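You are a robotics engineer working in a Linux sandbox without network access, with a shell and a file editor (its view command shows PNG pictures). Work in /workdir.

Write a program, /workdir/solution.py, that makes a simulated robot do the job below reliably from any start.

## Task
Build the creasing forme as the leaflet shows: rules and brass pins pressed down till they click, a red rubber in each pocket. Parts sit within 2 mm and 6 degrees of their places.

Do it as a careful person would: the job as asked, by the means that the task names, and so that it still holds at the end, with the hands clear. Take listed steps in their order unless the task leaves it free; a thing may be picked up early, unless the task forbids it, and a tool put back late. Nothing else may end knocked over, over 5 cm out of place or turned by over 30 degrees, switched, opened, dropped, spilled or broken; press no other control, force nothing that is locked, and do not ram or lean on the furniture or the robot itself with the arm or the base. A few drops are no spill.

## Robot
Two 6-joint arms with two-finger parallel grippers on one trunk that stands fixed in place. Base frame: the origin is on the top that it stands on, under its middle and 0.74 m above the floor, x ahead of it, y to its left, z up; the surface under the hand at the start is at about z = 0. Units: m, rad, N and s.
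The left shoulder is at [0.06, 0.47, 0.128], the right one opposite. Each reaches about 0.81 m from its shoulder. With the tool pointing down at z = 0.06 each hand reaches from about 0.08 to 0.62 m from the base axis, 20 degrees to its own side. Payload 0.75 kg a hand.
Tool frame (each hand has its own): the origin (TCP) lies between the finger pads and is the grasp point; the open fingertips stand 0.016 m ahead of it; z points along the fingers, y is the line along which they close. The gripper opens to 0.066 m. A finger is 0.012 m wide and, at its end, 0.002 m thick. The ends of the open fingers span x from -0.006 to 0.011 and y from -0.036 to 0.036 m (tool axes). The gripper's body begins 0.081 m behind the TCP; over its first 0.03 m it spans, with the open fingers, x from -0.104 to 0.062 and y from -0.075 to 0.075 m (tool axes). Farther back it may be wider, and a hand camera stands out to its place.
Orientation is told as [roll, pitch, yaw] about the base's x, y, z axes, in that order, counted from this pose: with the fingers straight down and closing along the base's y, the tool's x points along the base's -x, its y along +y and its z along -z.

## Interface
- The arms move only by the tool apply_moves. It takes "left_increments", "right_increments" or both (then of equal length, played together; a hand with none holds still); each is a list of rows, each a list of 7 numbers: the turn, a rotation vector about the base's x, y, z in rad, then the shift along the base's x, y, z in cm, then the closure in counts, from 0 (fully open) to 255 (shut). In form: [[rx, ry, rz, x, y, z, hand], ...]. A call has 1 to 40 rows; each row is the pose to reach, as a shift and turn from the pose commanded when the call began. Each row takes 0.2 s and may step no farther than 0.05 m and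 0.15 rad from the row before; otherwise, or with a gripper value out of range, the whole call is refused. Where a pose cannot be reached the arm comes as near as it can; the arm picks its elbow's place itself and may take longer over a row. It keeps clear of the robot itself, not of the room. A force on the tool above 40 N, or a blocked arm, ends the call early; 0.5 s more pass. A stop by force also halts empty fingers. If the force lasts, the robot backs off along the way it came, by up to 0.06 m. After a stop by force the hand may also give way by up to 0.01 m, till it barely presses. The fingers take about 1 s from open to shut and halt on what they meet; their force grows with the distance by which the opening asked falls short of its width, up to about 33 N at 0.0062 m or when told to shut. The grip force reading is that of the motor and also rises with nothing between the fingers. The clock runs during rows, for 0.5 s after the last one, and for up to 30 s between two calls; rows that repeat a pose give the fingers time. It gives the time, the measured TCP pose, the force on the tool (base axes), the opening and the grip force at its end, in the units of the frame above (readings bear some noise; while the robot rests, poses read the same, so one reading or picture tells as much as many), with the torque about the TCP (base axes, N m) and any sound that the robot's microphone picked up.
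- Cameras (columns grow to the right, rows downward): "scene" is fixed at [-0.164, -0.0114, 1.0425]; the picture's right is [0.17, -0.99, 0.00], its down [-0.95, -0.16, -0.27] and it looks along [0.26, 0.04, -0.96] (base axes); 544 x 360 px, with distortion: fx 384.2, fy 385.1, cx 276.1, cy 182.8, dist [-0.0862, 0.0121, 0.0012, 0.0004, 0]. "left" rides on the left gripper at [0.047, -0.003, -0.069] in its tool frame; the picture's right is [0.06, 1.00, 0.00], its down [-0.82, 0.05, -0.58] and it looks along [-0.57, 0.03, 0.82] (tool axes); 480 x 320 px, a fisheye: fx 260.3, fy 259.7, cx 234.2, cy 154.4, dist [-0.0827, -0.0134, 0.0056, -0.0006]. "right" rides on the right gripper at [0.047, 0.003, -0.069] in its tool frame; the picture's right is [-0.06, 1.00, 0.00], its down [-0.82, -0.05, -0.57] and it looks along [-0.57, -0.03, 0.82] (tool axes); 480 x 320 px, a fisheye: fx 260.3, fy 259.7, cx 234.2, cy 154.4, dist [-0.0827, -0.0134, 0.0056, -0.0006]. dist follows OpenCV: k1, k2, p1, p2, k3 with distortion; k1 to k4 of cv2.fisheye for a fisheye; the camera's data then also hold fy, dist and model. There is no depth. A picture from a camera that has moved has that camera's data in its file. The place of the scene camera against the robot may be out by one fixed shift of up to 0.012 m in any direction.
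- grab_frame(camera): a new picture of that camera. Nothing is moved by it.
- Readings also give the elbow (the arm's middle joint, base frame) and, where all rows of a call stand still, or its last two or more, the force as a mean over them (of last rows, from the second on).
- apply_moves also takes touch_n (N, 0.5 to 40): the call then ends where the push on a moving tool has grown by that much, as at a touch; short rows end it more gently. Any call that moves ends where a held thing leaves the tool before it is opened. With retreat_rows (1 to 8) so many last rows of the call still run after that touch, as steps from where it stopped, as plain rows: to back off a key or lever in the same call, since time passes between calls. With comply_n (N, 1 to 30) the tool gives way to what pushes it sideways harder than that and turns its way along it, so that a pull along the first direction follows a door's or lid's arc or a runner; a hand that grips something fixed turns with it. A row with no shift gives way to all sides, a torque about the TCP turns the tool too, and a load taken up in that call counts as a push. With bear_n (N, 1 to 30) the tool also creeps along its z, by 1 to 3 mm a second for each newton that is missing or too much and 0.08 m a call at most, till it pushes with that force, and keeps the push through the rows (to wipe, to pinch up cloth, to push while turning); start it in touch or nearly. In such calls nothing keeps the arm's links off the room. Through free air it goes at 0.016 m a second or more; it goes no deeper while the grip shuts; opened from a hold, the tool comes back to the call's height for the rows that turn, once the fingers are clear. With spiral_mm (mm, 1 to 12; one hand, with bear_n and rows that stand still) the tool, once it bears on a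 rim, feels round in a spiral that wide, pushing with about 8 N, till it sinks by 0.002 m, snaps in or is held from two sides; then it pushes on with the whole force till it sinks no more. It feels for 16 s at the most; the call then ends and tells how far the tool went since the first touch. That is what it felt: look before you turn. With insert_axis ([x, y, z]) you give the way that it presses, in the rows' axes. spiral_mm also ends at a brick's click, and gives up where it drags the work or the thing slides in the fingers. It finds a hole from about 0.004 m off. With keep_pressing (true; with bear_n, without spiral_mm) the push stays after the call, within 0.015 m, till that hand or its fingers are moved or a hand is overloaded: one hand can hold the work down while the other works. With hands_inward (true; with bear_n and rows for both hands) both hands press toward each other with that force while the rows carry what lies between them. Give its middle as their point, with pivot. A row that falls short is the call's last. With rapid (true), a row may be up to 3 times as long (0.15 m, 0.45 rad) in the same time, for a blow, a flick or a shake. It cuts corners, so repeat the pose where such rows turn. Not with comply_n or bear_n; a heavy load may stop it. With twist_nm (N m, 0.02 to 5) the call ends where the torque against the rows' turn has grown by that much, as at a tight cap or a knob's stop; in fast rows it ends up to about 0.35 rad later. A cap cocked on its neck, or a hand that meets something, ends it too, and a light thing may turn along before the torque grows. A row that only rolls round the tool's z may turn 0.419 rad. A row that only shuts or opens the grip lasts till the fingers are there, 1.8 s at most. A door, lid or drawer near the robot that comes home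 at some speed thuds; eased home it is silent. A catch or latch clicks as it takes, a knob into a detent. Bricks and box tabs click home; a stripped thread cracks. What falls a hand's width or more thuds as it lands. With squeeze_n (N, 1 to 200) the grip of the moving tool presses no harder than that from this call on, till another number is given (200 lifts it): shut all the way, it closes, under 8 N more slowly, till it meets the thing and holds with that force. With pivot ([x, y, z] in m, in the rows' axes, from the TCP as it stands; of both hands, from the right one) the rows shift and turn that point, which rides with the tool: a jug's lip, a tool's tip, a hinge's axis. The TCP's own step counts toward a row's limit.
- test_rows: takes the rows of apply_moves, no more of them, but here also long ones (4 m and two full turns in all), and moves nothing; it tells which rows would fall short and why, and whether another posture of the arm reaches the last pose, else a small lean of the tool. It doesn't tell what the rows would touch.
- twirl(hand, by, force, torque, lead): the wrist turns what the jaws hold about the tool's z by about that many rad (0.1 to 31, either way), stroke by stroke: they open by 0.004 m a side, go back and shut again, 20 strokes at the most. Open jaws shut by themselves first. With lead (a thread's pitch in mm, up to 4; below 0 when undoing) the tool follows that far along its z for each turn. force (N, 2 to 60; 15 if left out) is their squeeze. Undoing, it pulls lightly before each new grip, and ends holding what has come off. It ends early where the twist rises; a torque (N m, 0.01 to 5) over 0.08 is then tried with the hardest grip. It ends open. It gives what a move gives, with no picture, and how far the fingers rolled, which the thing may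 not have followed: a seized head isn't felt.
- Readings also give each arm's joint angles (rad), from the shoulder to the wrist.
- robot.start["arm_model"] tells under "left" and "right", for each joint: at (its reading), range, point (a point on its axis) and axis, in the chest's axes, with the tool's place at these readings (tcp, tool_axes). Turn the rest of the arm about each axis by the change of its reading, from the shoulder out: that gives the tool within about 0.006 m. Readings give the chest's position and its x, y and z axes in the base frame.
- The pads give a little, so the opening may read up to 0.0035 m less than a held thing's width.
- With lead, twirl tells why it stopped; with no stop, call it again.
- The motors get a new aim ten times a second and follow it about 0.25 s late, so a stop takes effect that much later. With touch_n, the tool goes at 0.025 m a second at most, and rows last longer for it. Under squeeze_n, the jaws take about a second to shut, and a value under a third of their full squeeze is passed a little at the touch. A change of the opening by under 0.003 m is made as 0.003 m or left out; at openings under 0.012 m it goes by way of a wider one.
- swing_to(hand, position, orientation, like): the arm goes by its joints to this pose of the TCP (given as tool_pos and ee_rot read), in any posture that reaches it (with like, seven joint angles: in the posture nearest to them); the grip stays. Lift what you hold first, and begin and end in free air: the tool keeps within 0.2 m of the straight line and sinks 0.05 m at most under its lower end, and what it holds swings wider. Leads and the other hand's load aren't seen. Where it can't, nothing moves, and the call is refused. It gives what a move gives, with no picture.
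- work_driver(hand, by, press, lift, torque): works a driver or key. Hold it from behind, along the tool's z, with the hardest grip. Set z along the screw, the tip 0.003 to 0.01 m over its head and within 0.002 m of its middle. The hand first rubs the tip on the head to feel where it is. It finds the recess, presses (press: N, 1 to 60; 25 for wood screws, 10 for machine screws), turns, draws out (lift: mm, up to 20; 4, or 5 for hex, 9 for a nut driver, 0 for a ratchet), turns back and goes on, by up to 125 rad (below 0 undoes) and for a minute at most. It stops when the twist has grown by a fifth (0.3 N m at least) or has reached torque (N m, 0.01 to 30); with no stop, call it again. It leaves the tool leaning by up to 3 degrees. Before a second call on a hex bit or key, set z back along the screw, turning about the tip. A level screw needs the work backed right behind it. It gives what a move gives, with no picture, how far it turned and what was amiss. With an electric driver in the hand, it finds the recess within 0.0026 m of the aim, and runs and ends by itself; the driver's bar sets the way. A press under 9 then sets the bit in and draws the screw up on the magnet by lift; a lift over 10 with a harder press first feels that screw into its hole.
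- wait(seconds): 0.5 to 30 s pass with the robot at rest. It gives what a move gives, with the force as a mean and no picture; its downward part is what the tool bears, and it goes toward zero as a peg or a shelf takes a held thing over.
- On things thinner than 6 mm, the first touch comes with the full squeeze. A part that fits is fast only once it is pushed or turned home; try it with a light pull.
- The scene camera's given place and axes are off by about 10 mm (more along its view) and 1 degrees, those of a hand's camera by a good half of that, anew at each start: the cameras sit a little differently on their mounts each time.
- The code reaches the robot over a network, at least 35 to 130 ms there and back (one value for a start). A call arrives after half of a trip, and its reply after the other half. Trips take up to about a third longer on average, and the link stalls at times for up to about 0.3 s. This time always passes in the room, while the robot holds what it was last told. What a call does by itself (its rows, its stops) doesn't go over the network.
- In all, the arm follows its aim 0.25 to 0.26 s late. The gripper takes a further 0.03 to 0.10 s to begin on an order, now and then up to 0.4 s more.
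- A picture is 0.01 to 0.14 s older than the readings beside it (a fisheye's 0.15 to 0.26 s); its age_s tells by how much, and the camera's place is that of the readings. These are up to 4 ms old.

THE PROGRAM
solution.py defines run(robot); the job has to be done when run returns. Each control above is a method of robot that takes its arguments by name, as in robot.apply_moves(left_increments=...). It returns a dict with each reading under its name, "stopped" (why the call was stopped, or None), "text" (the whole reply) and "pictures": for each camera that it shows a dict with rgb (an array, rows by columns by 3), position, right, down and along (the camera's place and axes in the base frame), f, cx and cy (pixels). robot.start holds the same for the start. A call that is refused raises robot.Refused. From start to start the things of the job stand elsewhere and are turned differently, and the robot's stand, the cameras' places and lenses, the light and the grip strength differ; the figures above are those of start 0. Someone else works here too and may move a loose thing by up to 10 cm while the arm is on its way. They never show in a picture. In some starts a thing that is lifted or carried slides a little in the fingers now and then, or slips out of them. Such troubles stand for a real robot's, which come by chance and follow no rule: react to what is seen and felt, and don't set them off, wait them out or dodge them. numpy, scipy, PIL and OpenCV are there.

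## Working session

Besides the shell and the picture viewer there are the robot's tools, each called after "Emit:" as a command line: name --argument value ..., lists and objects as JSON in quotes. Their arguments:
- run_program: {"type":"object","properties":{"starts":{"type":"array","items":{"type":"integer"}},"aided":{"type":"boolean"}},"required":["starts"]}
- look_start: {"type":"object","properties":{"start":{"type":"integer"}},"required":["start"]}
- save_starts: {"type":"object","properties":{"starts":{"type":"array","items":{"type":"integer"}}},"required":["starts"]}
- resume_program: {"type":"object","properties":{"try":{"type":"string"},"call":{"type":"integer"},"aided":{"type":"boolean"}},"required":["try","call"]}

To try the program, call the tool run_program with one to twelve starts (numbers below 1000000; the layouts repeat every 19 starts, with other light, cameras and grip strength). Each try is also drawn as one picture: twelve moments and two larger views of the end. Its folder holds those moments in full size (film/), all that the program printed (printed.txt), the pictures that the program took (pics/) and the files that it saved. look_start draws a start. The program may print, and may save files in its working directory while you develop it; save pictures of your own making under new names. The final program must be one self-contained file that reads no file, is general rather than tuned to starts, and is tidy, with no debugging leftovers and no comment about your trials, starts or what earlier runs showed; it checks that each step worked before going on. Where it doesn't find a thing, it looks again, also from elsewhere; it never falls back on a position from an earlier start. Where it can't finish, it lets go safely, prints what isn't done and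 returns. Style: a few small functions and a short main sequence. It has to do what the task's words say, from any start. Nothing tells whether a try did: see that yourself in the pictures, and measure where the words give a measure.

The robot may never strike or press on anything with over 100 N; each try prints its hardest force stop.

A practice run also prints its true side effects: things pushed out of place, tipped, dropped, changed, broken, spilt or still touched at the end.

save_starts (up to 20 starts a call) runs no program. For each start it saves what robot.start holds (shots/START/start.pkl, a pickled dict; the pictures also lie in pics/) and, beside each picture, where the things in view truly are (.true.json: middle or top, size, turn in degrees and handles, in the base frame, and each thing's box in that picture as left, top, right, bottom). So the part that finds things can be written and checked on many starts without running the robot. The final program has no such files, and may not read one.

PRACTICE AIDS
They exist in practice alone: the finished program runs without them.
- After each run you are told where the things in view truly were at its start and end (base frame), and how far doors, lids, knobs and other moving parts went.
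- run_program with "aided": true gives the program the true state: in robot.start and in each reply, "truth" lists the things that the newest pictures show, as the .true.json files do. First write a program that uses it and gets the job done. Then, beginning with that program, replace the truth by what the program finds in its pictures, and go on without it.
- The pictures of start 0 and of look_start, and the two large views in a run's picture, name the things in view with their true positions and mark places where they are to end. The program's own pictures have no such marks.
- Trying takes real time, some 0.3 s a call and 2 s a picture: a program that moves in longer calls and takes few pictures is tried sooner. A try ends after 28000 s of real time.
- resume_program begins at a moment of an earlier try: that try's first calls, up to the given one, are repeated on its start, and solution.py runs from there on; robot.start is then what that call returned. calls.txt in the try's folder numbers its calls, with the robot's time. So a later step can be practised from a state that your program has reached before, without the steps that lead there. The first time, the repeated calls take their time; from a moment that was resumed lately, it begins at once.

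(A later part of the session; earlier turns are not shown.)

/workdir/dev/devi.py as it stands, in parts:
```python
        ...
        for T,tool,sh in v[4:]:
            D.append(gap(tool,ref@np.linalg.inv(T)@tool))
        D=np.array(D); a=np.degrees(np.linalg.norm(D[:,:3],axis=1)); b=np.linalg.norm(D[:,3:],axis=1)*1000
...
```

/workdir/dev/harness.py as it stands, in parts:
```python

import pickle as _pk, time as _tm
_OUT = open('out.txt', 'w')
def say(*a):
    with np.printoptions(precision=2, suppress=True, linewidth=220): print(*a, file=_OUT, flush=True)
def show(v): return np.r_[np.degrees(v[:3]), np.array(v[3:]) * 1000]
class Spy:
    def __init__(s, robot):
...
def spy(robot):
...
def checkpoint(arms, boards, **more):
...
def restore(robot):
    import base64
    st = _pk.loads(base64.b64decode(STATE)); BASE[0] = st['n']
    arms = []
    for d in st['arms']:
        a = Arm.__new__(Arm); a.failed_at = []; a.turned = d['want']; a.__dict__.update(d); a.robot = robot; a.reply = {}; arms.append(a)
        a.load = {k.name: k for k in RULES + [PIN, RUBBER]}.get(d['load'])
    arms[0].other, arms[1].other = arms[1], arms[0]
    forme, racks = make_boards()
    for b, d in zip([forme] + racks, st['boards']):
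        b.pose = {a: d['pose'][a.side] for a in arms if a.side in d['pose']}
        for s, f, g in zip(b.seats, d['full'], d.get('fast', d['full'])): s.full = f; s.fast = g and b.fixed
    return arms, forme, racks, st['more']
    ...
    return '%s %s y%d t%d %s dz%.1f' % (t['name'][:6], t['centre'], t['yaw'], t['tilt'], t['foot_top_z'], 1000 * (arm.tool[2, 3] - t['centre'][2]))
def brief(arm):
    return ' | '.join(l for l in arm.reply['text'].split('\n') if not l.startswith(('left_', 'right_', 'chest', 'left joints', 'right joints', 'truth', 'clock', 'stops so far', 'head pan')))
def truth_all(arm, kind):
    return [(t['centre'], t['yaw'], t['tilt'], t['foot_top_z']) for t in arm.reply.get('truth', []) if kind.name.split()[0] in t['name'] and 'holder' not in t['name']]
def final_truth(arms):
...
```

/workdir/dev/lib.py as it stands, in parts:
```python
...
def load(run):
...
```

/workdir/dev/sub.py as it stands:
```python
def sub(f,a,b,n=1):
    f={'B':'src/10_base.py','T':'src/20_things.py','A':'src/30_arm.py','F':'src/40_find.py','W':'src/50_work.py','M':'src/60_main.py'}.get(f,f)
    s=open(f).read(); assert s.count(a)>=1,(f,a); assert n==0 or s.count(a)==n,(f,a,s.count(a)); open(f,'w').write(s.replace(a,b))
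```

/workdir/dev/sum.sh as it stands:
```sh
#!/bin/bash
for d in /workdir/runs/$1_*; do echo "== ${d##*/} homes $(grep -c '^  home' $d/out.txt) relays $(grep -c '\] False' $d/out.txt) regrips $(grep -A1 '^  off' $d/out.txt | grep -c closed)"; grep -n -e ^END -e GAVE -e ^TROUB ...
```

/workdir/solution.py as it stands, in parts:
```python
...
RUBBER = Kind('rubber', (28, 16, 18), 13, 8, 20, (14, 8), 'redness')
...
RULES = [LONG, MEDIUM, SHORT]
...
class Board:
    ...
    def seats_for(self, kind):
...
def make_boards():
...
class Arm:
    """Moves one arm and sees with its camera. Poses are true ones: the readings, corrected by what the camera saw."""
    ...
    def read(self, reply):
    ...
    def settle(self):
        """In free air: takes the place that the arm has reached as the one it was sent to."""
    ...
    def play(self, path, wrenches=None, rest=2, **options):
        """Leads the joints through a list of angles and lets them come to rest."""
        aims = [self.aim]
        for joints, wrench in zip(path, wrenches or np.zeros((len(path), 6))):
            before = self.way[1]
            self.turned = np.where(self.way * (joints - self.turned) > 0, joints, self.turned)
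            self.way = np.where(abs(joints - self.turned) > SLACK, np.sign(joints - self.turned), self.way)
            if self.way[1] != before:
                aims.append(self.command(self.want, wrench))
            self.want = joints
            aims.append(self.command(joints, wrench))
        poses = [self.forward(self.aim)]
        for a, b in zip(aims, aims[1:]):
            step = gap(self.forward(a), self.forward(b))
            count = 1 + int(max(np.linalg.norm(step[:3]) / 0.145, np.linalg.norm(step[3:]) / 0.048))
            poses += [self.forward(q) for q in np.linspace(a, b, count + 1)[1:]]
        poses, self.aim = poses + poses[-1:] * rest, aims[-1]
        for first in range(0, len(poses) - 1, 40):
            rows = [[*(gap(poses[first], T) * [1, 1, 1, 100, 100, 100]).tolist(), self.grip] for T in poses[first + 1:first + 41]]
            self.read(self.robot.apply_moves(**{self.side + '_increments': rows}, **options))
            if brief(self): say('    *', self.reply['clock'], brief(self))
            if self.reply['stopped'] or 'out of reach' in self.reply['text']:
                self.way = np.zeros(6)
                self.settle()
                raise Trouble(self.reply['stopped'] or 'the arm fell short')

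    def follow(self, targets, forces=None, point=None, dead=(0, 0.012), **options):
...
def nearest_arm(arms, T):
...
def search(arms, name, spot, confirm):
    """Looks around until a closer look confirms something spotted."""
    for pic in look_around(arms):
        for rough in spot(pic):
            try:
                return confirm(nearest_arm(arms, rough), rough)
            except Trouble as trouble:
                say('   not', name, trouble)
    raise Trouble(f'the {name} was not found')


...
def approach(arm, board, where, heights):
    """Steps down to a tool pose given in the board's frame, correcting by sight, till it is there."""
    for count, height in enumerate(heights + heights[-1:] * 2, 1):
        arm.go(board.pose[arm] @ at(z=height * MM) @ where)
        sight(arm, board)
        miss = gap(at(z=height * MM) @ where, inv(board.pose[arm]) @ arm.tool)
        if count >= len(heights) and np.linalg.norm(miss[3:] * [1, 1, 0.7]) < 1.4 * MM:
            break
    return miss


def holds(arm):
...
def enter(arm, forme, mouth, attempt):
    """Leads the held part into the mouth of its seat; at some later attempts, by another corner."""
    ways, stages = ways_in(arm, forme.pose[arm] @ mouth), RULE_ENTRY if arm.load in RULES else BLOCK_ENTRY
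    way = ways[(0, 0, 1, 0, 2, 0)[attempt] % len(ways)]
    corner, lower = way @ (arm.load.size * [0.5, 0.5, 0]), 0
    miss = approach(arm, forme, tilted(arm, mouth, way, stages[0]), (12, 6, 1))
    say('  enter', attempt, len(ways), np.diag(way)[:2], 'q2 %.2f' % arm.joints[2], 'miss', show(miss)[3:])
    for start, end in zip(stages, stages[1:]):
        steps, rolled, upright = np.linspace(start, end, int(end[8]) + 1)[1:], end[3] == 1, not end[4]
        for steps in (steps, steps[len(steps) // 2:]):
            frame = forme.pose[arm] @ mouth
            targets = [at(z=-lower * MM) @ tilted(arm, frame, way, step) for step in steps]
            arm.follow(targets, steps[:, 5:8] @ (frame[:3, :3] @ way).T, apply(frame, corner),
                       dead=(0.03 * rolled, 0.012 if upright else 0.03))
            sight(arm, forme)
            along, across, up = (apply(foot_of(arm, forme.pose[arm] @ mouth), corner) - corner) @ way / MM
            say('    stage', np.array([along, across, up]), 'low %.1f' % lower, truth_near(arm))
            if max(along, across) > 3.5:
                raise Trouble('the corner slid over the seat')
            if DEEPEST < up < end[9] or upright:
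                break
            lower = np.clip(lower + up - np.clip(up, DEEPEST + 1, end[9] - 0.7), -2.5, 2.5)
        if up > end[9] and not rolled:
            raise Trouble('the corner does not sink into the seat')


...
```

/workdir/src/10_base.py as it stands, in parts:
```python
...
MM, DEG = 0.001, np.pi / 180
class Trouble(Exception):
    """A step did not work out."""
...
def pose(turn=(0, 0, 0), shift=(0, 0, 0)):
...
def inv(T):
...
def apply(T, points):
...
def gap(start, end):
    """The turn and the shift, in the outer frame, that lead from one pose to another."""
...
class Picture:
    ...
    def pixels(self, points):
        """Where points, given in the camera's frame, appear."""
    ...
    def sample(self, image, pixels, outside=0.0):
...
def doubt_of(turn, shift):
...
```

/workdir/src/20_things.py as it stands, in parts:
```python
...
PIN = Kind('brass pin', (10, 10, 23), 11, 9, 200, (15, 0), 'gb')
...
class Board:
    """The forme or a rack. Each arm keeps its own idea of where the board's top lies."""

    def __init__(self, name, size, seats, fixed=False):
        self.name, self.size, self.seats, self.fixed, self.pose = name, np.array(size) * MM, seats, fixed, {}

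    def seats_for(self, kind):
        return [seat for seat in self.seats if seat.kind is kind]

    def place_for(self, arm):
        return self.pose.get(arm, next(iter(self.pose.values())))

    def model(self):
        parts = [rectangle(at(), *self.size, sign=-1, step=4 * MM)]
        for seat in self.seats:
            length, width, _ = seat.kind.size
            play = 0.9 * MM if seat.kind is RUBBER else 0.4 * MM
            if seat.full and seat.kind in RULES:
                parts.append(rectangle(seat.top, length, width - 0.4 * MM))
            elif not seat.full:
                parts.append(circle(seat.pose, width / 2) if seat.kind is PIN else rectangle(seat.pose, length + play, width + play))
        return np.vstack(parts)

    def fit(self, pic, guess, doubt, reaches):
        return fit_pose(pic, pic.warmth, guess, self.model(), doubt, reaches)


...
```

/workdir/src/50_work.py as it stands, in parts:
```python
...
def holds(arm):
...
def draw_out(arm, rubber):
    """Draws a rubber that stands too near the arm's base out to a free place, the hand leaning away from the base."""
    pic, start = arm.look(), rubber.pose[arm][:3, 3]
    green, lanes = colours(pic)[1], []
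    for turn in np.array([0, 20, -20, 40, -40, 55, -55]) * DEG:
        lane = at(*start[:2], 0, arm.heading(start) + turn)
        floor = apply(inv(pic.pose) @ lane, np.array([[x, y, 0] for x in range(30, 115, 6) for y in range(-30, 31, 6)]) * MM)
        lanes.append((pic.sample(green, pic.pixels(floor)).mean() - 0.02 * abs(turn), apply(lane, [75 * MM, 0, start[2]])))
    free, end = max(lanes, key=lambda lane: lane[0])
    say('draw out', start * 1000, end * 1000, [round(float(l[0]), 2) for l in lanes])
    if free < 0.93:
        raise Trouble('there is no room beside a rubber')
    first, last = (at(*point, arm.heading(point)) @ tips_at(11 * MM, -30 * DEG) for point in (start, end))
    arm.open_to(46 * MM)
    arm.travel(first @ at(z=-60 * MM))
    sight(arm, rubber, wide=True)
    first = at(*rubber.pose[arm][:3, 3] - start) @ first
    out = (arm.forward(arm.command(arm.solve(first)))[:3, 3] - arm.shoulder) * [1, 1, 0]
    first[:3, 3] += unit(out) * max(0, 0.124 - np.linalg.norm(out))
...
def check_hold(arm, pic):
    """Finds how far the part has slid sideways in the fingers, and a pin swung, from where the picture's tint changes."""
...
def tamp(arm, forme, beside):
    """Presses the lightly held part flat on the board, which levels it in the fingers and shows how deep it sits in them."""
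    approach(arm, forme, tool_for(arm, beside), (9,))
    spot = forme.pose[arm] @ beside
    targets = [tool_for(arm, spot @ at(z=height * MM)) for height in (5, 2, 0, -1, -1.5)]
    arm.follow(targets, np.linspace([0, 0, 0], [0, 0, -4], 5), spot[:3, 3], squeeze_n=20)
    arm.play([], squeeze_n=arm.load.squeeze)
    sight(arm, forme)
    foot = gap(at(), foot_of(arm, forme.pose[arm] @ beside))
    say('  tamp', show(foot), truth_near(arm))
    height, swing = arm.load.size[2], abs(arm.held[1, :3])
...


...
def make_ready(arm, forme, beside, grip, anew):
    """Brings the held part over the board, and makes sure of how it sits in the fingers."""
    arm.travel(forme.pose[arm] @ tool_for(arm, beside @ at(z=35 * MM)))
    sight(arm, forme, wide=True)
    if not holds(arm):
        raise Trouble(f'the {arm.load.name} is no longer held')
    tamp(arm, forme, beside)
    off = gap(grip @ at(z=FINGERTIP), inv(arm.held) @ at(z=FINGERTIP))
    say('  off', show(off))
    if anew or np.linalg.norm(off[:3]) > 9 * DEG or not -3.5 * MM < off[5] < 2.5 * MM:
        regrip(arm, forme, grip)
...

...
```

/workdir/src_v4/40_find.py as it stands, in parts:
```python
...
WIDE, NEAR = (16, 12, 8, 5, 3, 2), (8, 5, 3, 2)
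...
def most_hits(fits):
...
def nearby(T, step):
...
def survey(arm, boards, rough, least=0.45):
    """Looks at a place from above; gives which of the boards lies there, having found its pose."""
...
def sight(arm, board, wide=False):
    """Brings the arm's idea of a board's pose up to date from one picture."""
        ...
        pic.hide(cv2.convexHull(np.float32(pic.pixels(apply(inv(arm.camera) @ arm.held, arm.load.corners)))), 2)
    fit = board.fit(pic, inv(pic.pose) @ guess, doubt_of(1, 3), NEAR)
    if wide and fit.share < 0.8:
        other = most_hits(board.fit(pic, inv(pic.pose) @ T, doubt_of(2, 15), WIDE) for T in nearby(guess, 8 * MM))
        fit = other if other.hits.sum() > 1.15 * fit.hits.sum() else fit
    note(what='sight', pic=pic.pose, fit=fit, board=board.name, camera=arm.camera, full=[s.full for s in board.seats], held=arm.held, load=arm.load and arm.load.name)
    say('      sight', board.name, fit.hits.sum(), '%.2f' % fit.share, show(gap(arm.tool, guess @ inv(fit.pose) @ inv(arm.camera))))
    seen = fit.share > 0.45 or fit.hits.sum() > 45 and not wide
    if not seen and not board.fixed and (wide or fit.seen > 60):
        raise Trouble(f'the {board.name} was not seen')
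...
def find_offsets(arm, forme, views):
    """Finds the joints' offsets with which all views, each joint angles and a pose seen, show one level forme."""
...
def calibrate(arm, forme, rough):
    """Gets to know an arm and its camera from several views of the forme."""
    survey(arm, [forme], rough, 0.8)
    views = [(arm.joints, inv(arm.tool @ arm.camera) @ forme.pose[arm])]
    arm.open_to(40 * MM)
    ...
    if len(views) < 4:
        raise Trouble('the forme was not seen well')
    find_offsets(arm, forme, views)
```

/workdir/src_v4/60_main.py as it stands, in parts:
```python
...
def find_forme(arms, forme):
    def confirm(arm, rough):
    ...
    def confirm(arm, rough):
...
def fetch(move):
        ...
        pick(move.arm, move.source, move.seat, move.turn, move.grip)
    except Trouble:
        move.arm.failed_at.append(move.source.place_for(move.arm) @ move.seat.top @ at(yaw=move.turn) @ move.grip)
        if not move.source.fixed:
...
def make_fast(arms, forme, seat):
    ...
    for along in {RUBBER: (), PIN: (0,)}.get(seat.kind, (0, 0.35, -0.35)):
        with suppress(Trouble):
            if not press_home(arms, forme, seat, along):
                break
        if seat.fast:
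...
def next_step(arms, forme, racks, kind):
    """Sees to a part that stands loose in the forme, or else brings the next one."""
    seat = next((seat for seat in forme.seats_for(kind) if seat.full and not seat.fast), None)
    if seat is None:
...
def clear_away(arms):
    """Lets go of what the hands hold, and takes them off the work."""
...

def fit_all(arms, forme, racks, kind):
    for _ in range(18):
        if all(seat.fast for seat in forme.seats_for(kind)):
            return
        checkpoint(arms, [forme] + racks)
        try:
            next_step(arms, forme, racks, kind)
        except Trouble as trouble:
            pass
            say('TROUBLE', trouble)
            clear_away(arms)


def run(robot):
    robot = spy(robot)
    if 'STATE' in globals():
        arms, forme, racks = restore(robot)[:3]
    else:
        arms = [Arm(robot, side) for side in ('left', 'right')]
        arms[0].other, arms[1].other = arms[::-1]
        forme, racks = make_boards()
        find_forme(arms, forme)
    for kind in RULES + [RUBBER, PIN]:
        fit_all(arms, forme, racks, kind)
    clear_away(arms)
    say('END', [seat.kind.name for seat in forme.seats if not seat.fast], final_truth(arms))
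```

View /workdir/v/a.png

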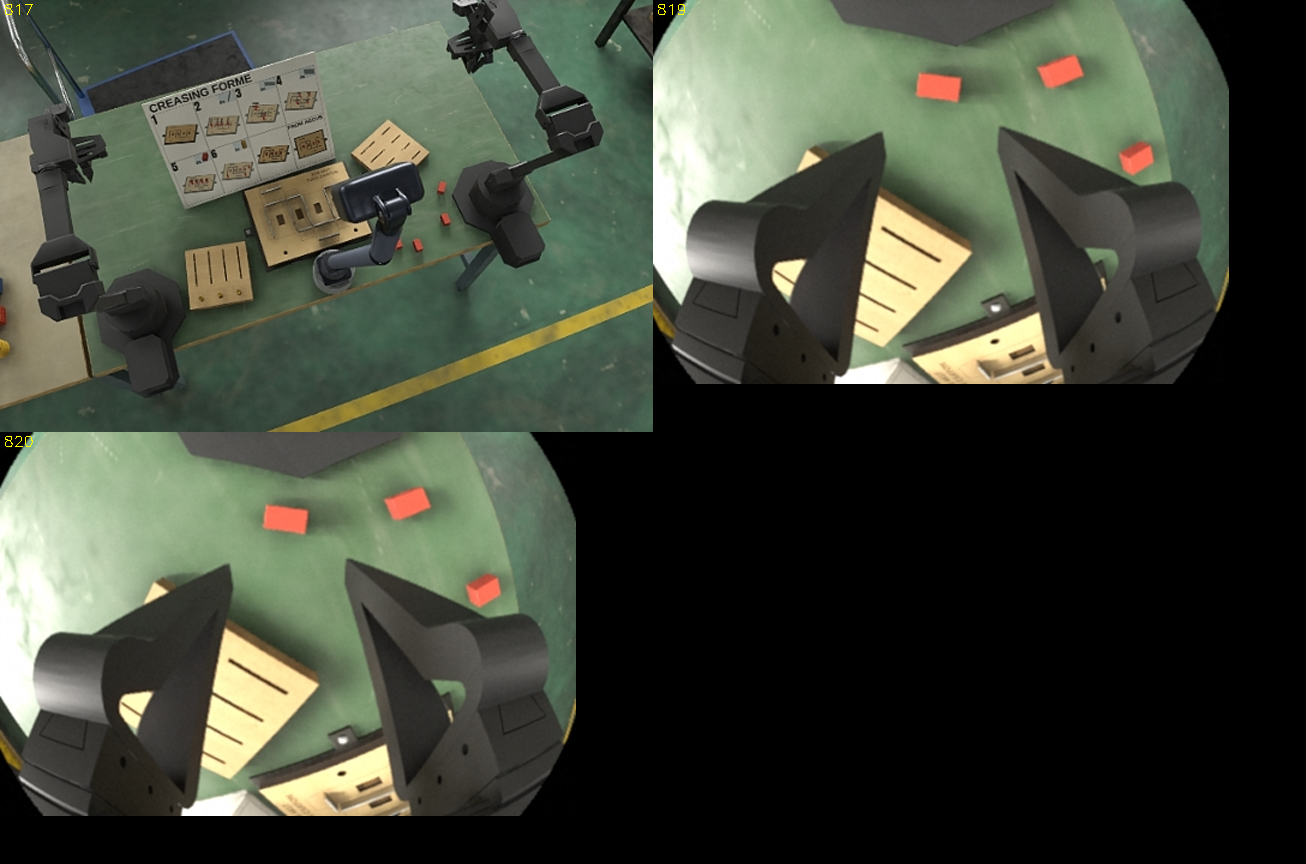

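```bash
cd /workdir; PYTHONPATH=dev python3 - <<'E'
from sub import sub
sub('W','''        floor = apply(inv(pic.pose) @ lane, np.array([[x, y, 0] for x in range(30, 115, 6) for y in range(-30, 31, 6)]) * MM)
        lanes.append((pic.sample(green, pic.pixels(floor)).mean() - 0.02 * abs(turn), apply(lane, [75 * MM, 0, start[2]])))
''','''        floor = apply(inv(pic.pose) @ lane, np.array([[x, y, 0] for x in range(30, 95, 6) for y in range(-30, 31, 6)]) * MM)
        clear, hidden = (pic.sample(mask, pic.pixels(floor)).mean() for mask in (green, 1.0 - pic.free))
        lanes.append((clear + 0.8 * hidden - 0.02 * abs(turn), apply(lane, [62 * MM, 0, start[2]])))
''')
sub('W',"if free < 0.93:","if free < 0.85:")
sub('W',"spot[:3, 3], squeeze_n=20)","spot[:3, 3], squeeze_n=PIN.squeeze if arm.load is PIN else 20)")
sub('W','"""Presses the lightly held part flat on the board, which levels it in the fingers and shows how deep it sits in them."""','"""Presses the held part on the board, which shows how deep it sits in the fingers, and levels a lightly held one."""')
sub('W','''    sight(arm, forme, wide=True)
    if not holds(arm):
        raise Trouble(f'the {arm.load.name} is no longer held')
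    tamp(arm, forme, beside)
''','''    pic = sight(arm, forme, wide=True)
    if not holds(arm):
        raise Trouble(f'the {arm.load.name} is no longer held')
    if arm.load is PIN:
        check_hold(arm, pic)
    tamp(arm, forme, beside)
''')
sub('W',"if anew or np.linalg.norm(off[:3]) > 9 * DEG or not -3.5 * MM < off[5] < 2.5 * MM:","if anew or np.linalg.norm(off[:3]) > 9 * DEG or np.hypot(*off[3:5]) > 0.35 * arm.load.size[0] or not -3.5 * MM < off[5] < 2.5 * MM:")
sub('F','''    fit = board.fit(pic, inv(pic.pose) @ guess, doubt_of(1, 3), NEAR)
    if wide and fit.share < 0.8:
        other = most_hits(board.fit(pic, inv(pic.pose) @ T, doubt_of(2, 15), WIDE) for T in nearby(guess, 8 * MM))
        fit = other if other.hits.sum() > 1.15 * fit.hits.sum() else fit
''','''
    def credible(fit):
        return arm not in board.anchor or np.linalg.norm(gap(pic.pose, board.anchor[arm] @ inv(fit.pose))[3:]) < 13 * MM

    fit = near = board.fit(pic, inv(pic.pose) @ guess, doubt_of(1, 3), NEAR)
    if wide and fit.share < 0.8:
        others = [board.fit(pic, inv(pic.pose) @ T, doubt_of(2, 15), WIDE) for T in nearby(board.anchor.get(arm, guess), 8 * MM)]
        fit = max([near] + others, key=lambda fit: credible(fit) * fit.hits.sum() * (1.15 if fit is near else 1))
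''')
sub('F',"    seen = fit.share > 0.45 or fit.hits.sum() > 45 and not wide\n","    seen = credible(fit) and (fit.share > 0.45 or fit.hits.sum() > 45 and not wide)\n")
sub('F','''        raise Trouble('the forme was not seen well')
    find_offsets(arm, forme, views)
''','''        raise Trouble('the forme was not seen well')
    find_offsets(arm, forme, views)
    forme.anchor[arm] = forme.pose[arm]
''')
sub('F','''    survey(arm, [forme], rough, 0.8)
''','''    forme.anchor.pop(arm, None)
    survey(arm, [forme], rough, 0.8)
''')
sub('T','''Each arm keeps its own idea of where the board's top lies."""''','''Each arm keeps its own idea of where the board's top lies, which stays near its anchor if it has one."""''')
sub('T',"        self.name, self.size, self.seats, self.fixed, self.pose = name, np.array(size) * MM, seats, fixed, {}\n","        self.name, self.size, self.seats, self.fixed = name, np.array(size) * MM, seats, fixed\n        self.pose, self.anchor = {}, {}\n")
E
sed -i 's/D.append(gap(tool,ref@np.linalg.inv(T)@tool))/D.append(gap(tool,ref@np.linalg.inv(T)@tool))/; s/k\[.pic.\]@np.linalg.inv(k\[.camera.\])/k["pic"]/' dev/devi.py; python3 dev/devi.py 032; grep -n 'pose=\|\.pose = ' dev/harness.py | cut -c1-80; head -c 600 runs/032_start2/calls.txt; grep -c snap runs/032_start2/calls.txt
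```

```text
start14  l n266 deg 0.7 0.9 mm 1.9 4.7 5.4 | r n164 deg 0.9 1.1 mm 2.8 3.4 3.7 |
start16  l n125 deg 0.7 0.8 mm 3.9 4.9 5.2 | r n242 deg 1.1 1.2 mm 2.5 5.4 5.9 |
start2  l n136 deg 1.0 1.4 mm 3.9 5.1 5.4 | r n239 deg 0.8 1.1 mm 1.8 3.8 4.7 |
start210  l n209 deg 1.2 1.4 mm 3.0 4.7 5.3 | r n320 deg 0.6 0.9 mm 2.6 6.7 7.6 |
start212  l n277 deg 1.5 3.1 mm 3.8 31.0 41.4 | r n183 deg 1.2 1.4 mm 4.2 6.3 7.0 |
start214  l n318 deg 0.7 1.6 mm 3.4 4.9 5.8 | r n148 deg 1.2 1.2 mm 3.5 4.8 5.3 |
start217  l n149 deg 1.2 1.3 mm 2.5 4.5 6.7 | r n339 deg 1.1 1.5 mm 3.3 6.3 8.4 |
start219  l n239 deg 1.0 1.3 mm 2.9 3.7 4.2 | r n267 deg 0.6 0.9 mm 1.3 3.8 4.4 |
start224  l n113 deg 0.7 1.2 mm 3.8 6.2 7.4 | r n247 deg 1.0 1.6 mm 2.4 7.0 8.0 |
start226  l n157 deg 1.0 1.5 mm 3.5 4.2 4.6 | r n213 deg 0.9 1.1 mm 2.3 5.7 6.4 |
25:              boards=[dict(pose={a.side: T for a, T in b.pose.items()}, full=
38:        b.pose = {a: d['pose'][a.side] for a in arms if a.side in d['pose']}
1 3.0 s apply_moves
2 5.9 s apply_moves
3 6.0 s grab_frame
4 10.0 s apply_moves
5 10.1 s grab_frame
6 13.1 s apply_moves
7 13.2 s grab_frame
8 14.1 s grab_frame
9 16.8 s apply_moves
10 16.9 s grab_frame
11 21.0 s apply_moves
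12 21.2 s grab_frame
13 23.9 s apply_moves
14 24.0 s grab_frame
15 27.5 s apply_moves
16 31.2 s apply_moves
17 31.3 s grab_frame
18 34.2 s apply_moves
19 34.3 s grab_frame
20 35.2 s grab_frame
21 37.9 s apply_moves
22 38.1 s grab_frame
23 42.2 s apply_moves
24 42.3 s grab_frame
25 45.0 s apply_moves
26 45.2 s grab_frame
27 48.7 s apply_moves
28 48.8 s grab_frame
29 52.0 s 0
```

```bash
cd /workdir; PYTHONPATH=dev python3 - <<'E'
from sub import sub
s=open('src/60_main.py').read()
a=s.index('def fit_all')
s=s[:a]+'''def fit_all(arms, forme, racks, kind):
    """Fits the parts of one kind, starting afresh after each mishap."""
    for _ in range(20):
        checkpoint(arms, [forme] + racks)
        try:
            next_step(arms, forme, racks, kind)
        except Trouble as trouble:
            print(f'Starting afresh: {trouble}.')
            clear_away(arms)
        if all(seat.fast for seat in forme.seats_for(kind)):
            return True
    return False


def run(robot):
    arms = [Arm(robot, side) for side in ('left', 'right')]
    arms[0].other, arms[1].other = arms[::-1]
    forme, racks = make_boards()
    for kind in RULES + [RUBBER, PIN]:
        if not fit_all(arms, forme, racks, kind):
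            break
    clear_away(arms)
    missing = [seat.kind.name for seat in forme.seats if not seat.fast]
    print('Not fitted: ' + ', '.join(missing) + '.' if missing else 'The forme is built.')
    say('END', missing, final_truth(arms))
'''
open('src/60_main.py','w').write(s)
sub('M','''    """Sees to a part that stands loose in the forme, or else brings the next one."""
''','''    """Finds the forme, or sees to a part that stands loose in it, or else brings the next one."""
    if len(forme.anchor) < len(arms):
        return find_forme(arms, forme)
''')
sub('F','''            try:
                return confirm(nearest_arm(arms, rough), rough)
            except Trouble as trouble:
                say('   not', name, trouble)
''','''            with suppress(Trouble):
                return confirm(nearest_arm(arms, rough), rough)
''')
sub('W','''        except Trouble as trouble:
            say('  failed', trouble)
''','''        except Trouble:
''')
sub('W','''    """Steps down to a tool pose''','''    """Steps down to a tool pose''')
sub('W','''            break
    return miss
''','''            break
''')
sub('W',"    miss = approach(arm, forme, tilted","    approach(arm, forme, tilted")
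sub('W',", 'miss', show(miss)[3:])",", 'miss')")
sub('A','''            self.read(self.robot.apply_moves(**{self.side + '_increments': rows}, **options))
            if brief(self): say('    *', self.reply['clock'], brief(self))
            if self.reply['stopped'] or 'out of reach' in self.reply['text']:
                self.way = np.zeros(6)
                self.settle()
                raise Trouble(self.reply['stopped'] or 'the arm fell short')
''','''            fault = self.send(rows, options)
            if fault:
                self.way = np.zeros(6)
                self.settle()
                raise Trouble(fault)

    def send(self, rows, options):
        """Plays rows on the robot; gives what went wrong, if anything did."""
        try:
            self.read(self.robot.apply_moves(**{self.side + '_increments': rows}, **options))
        except self.robot.Refused as refusal:
            return str(refusal)
        brief(self)
        return self.reply['stopped'] or 'out of reach' in self.reply['text'] and 'the arm fell short'
''')
h=open('dev/harness.py').read()
h=h.replace("def brief(arm):\n    return ' | '","def brief(arm):\n    t = ' | '").replace("'stops so far', 'head pan')))\n","'stops so far', 'head pan')))\n    if t: say('    *', arm.reply['clock'], t)\n")
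h=h.replace("boards=[dict(pose={a.side: T for a, T in b.pose.items()},","boards=[dict(pose={a.side: T for a, T in b.pose.items()}, anchor={a.side: T for a, T in b.anchor.items()},")
h=h.replace("        for s, f, g in zip(b.seats","        b.anchor = {a: d.get('anchor', d['pose'])[a.side] for a in arms if b.fixed}\n        for s, f, g in zip(b.seats")
h=h.replace("print(*a, file=_OUT","_print(*a, file=_OUT").replace("import pickle as _pk, time as _tm\n","import pickle as _pk, time as _tm\n_print = print\n")
h+='''
def print(*a): say('TROUBLE' if a[0].startswith('Start') else '', *a)
def _init(self, m): Exception.__init__(self, m); say('  failed', m)
Trouble.__init__ = _init
_run = run
def run(robot):
    robot = spy(robot)
    if 'STATE' not in globals(): return _run(robot)
    arms, forme, racks = restore(robot)[:3]
    for kind in RULES + [RUBBER, PIN]:
        if not all(s.fast for s in forme.seats_for(kind)) and not fit_all(arms, forme, racks, kind): break
    clear_away(arms)
    say('END', [s.kind.name for s in forme.seats if not s.fast], final_truth(arms))
'''
open('dev/harness.py','w').write(h)
E
cat > dev/final.sh <<'E'
#!/bin/bash
cd /workdir; cat src/*.py | grep -v -E '^\s*(say|note|checkpoint|brief)\(' > solution.py; python3 dev/names.py solution.py; wc -l solution.py; awk 'length>140' solution.py | wc -l
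E
chmod +x dev/final.sh; dev/final.sh; dev/mk.sh; sed -i "s/-e '   not ' //" dev/sum.sh
```

```text
undefined set()
unused {'run', '_', 'labels'}
1219 solution.py
1
```

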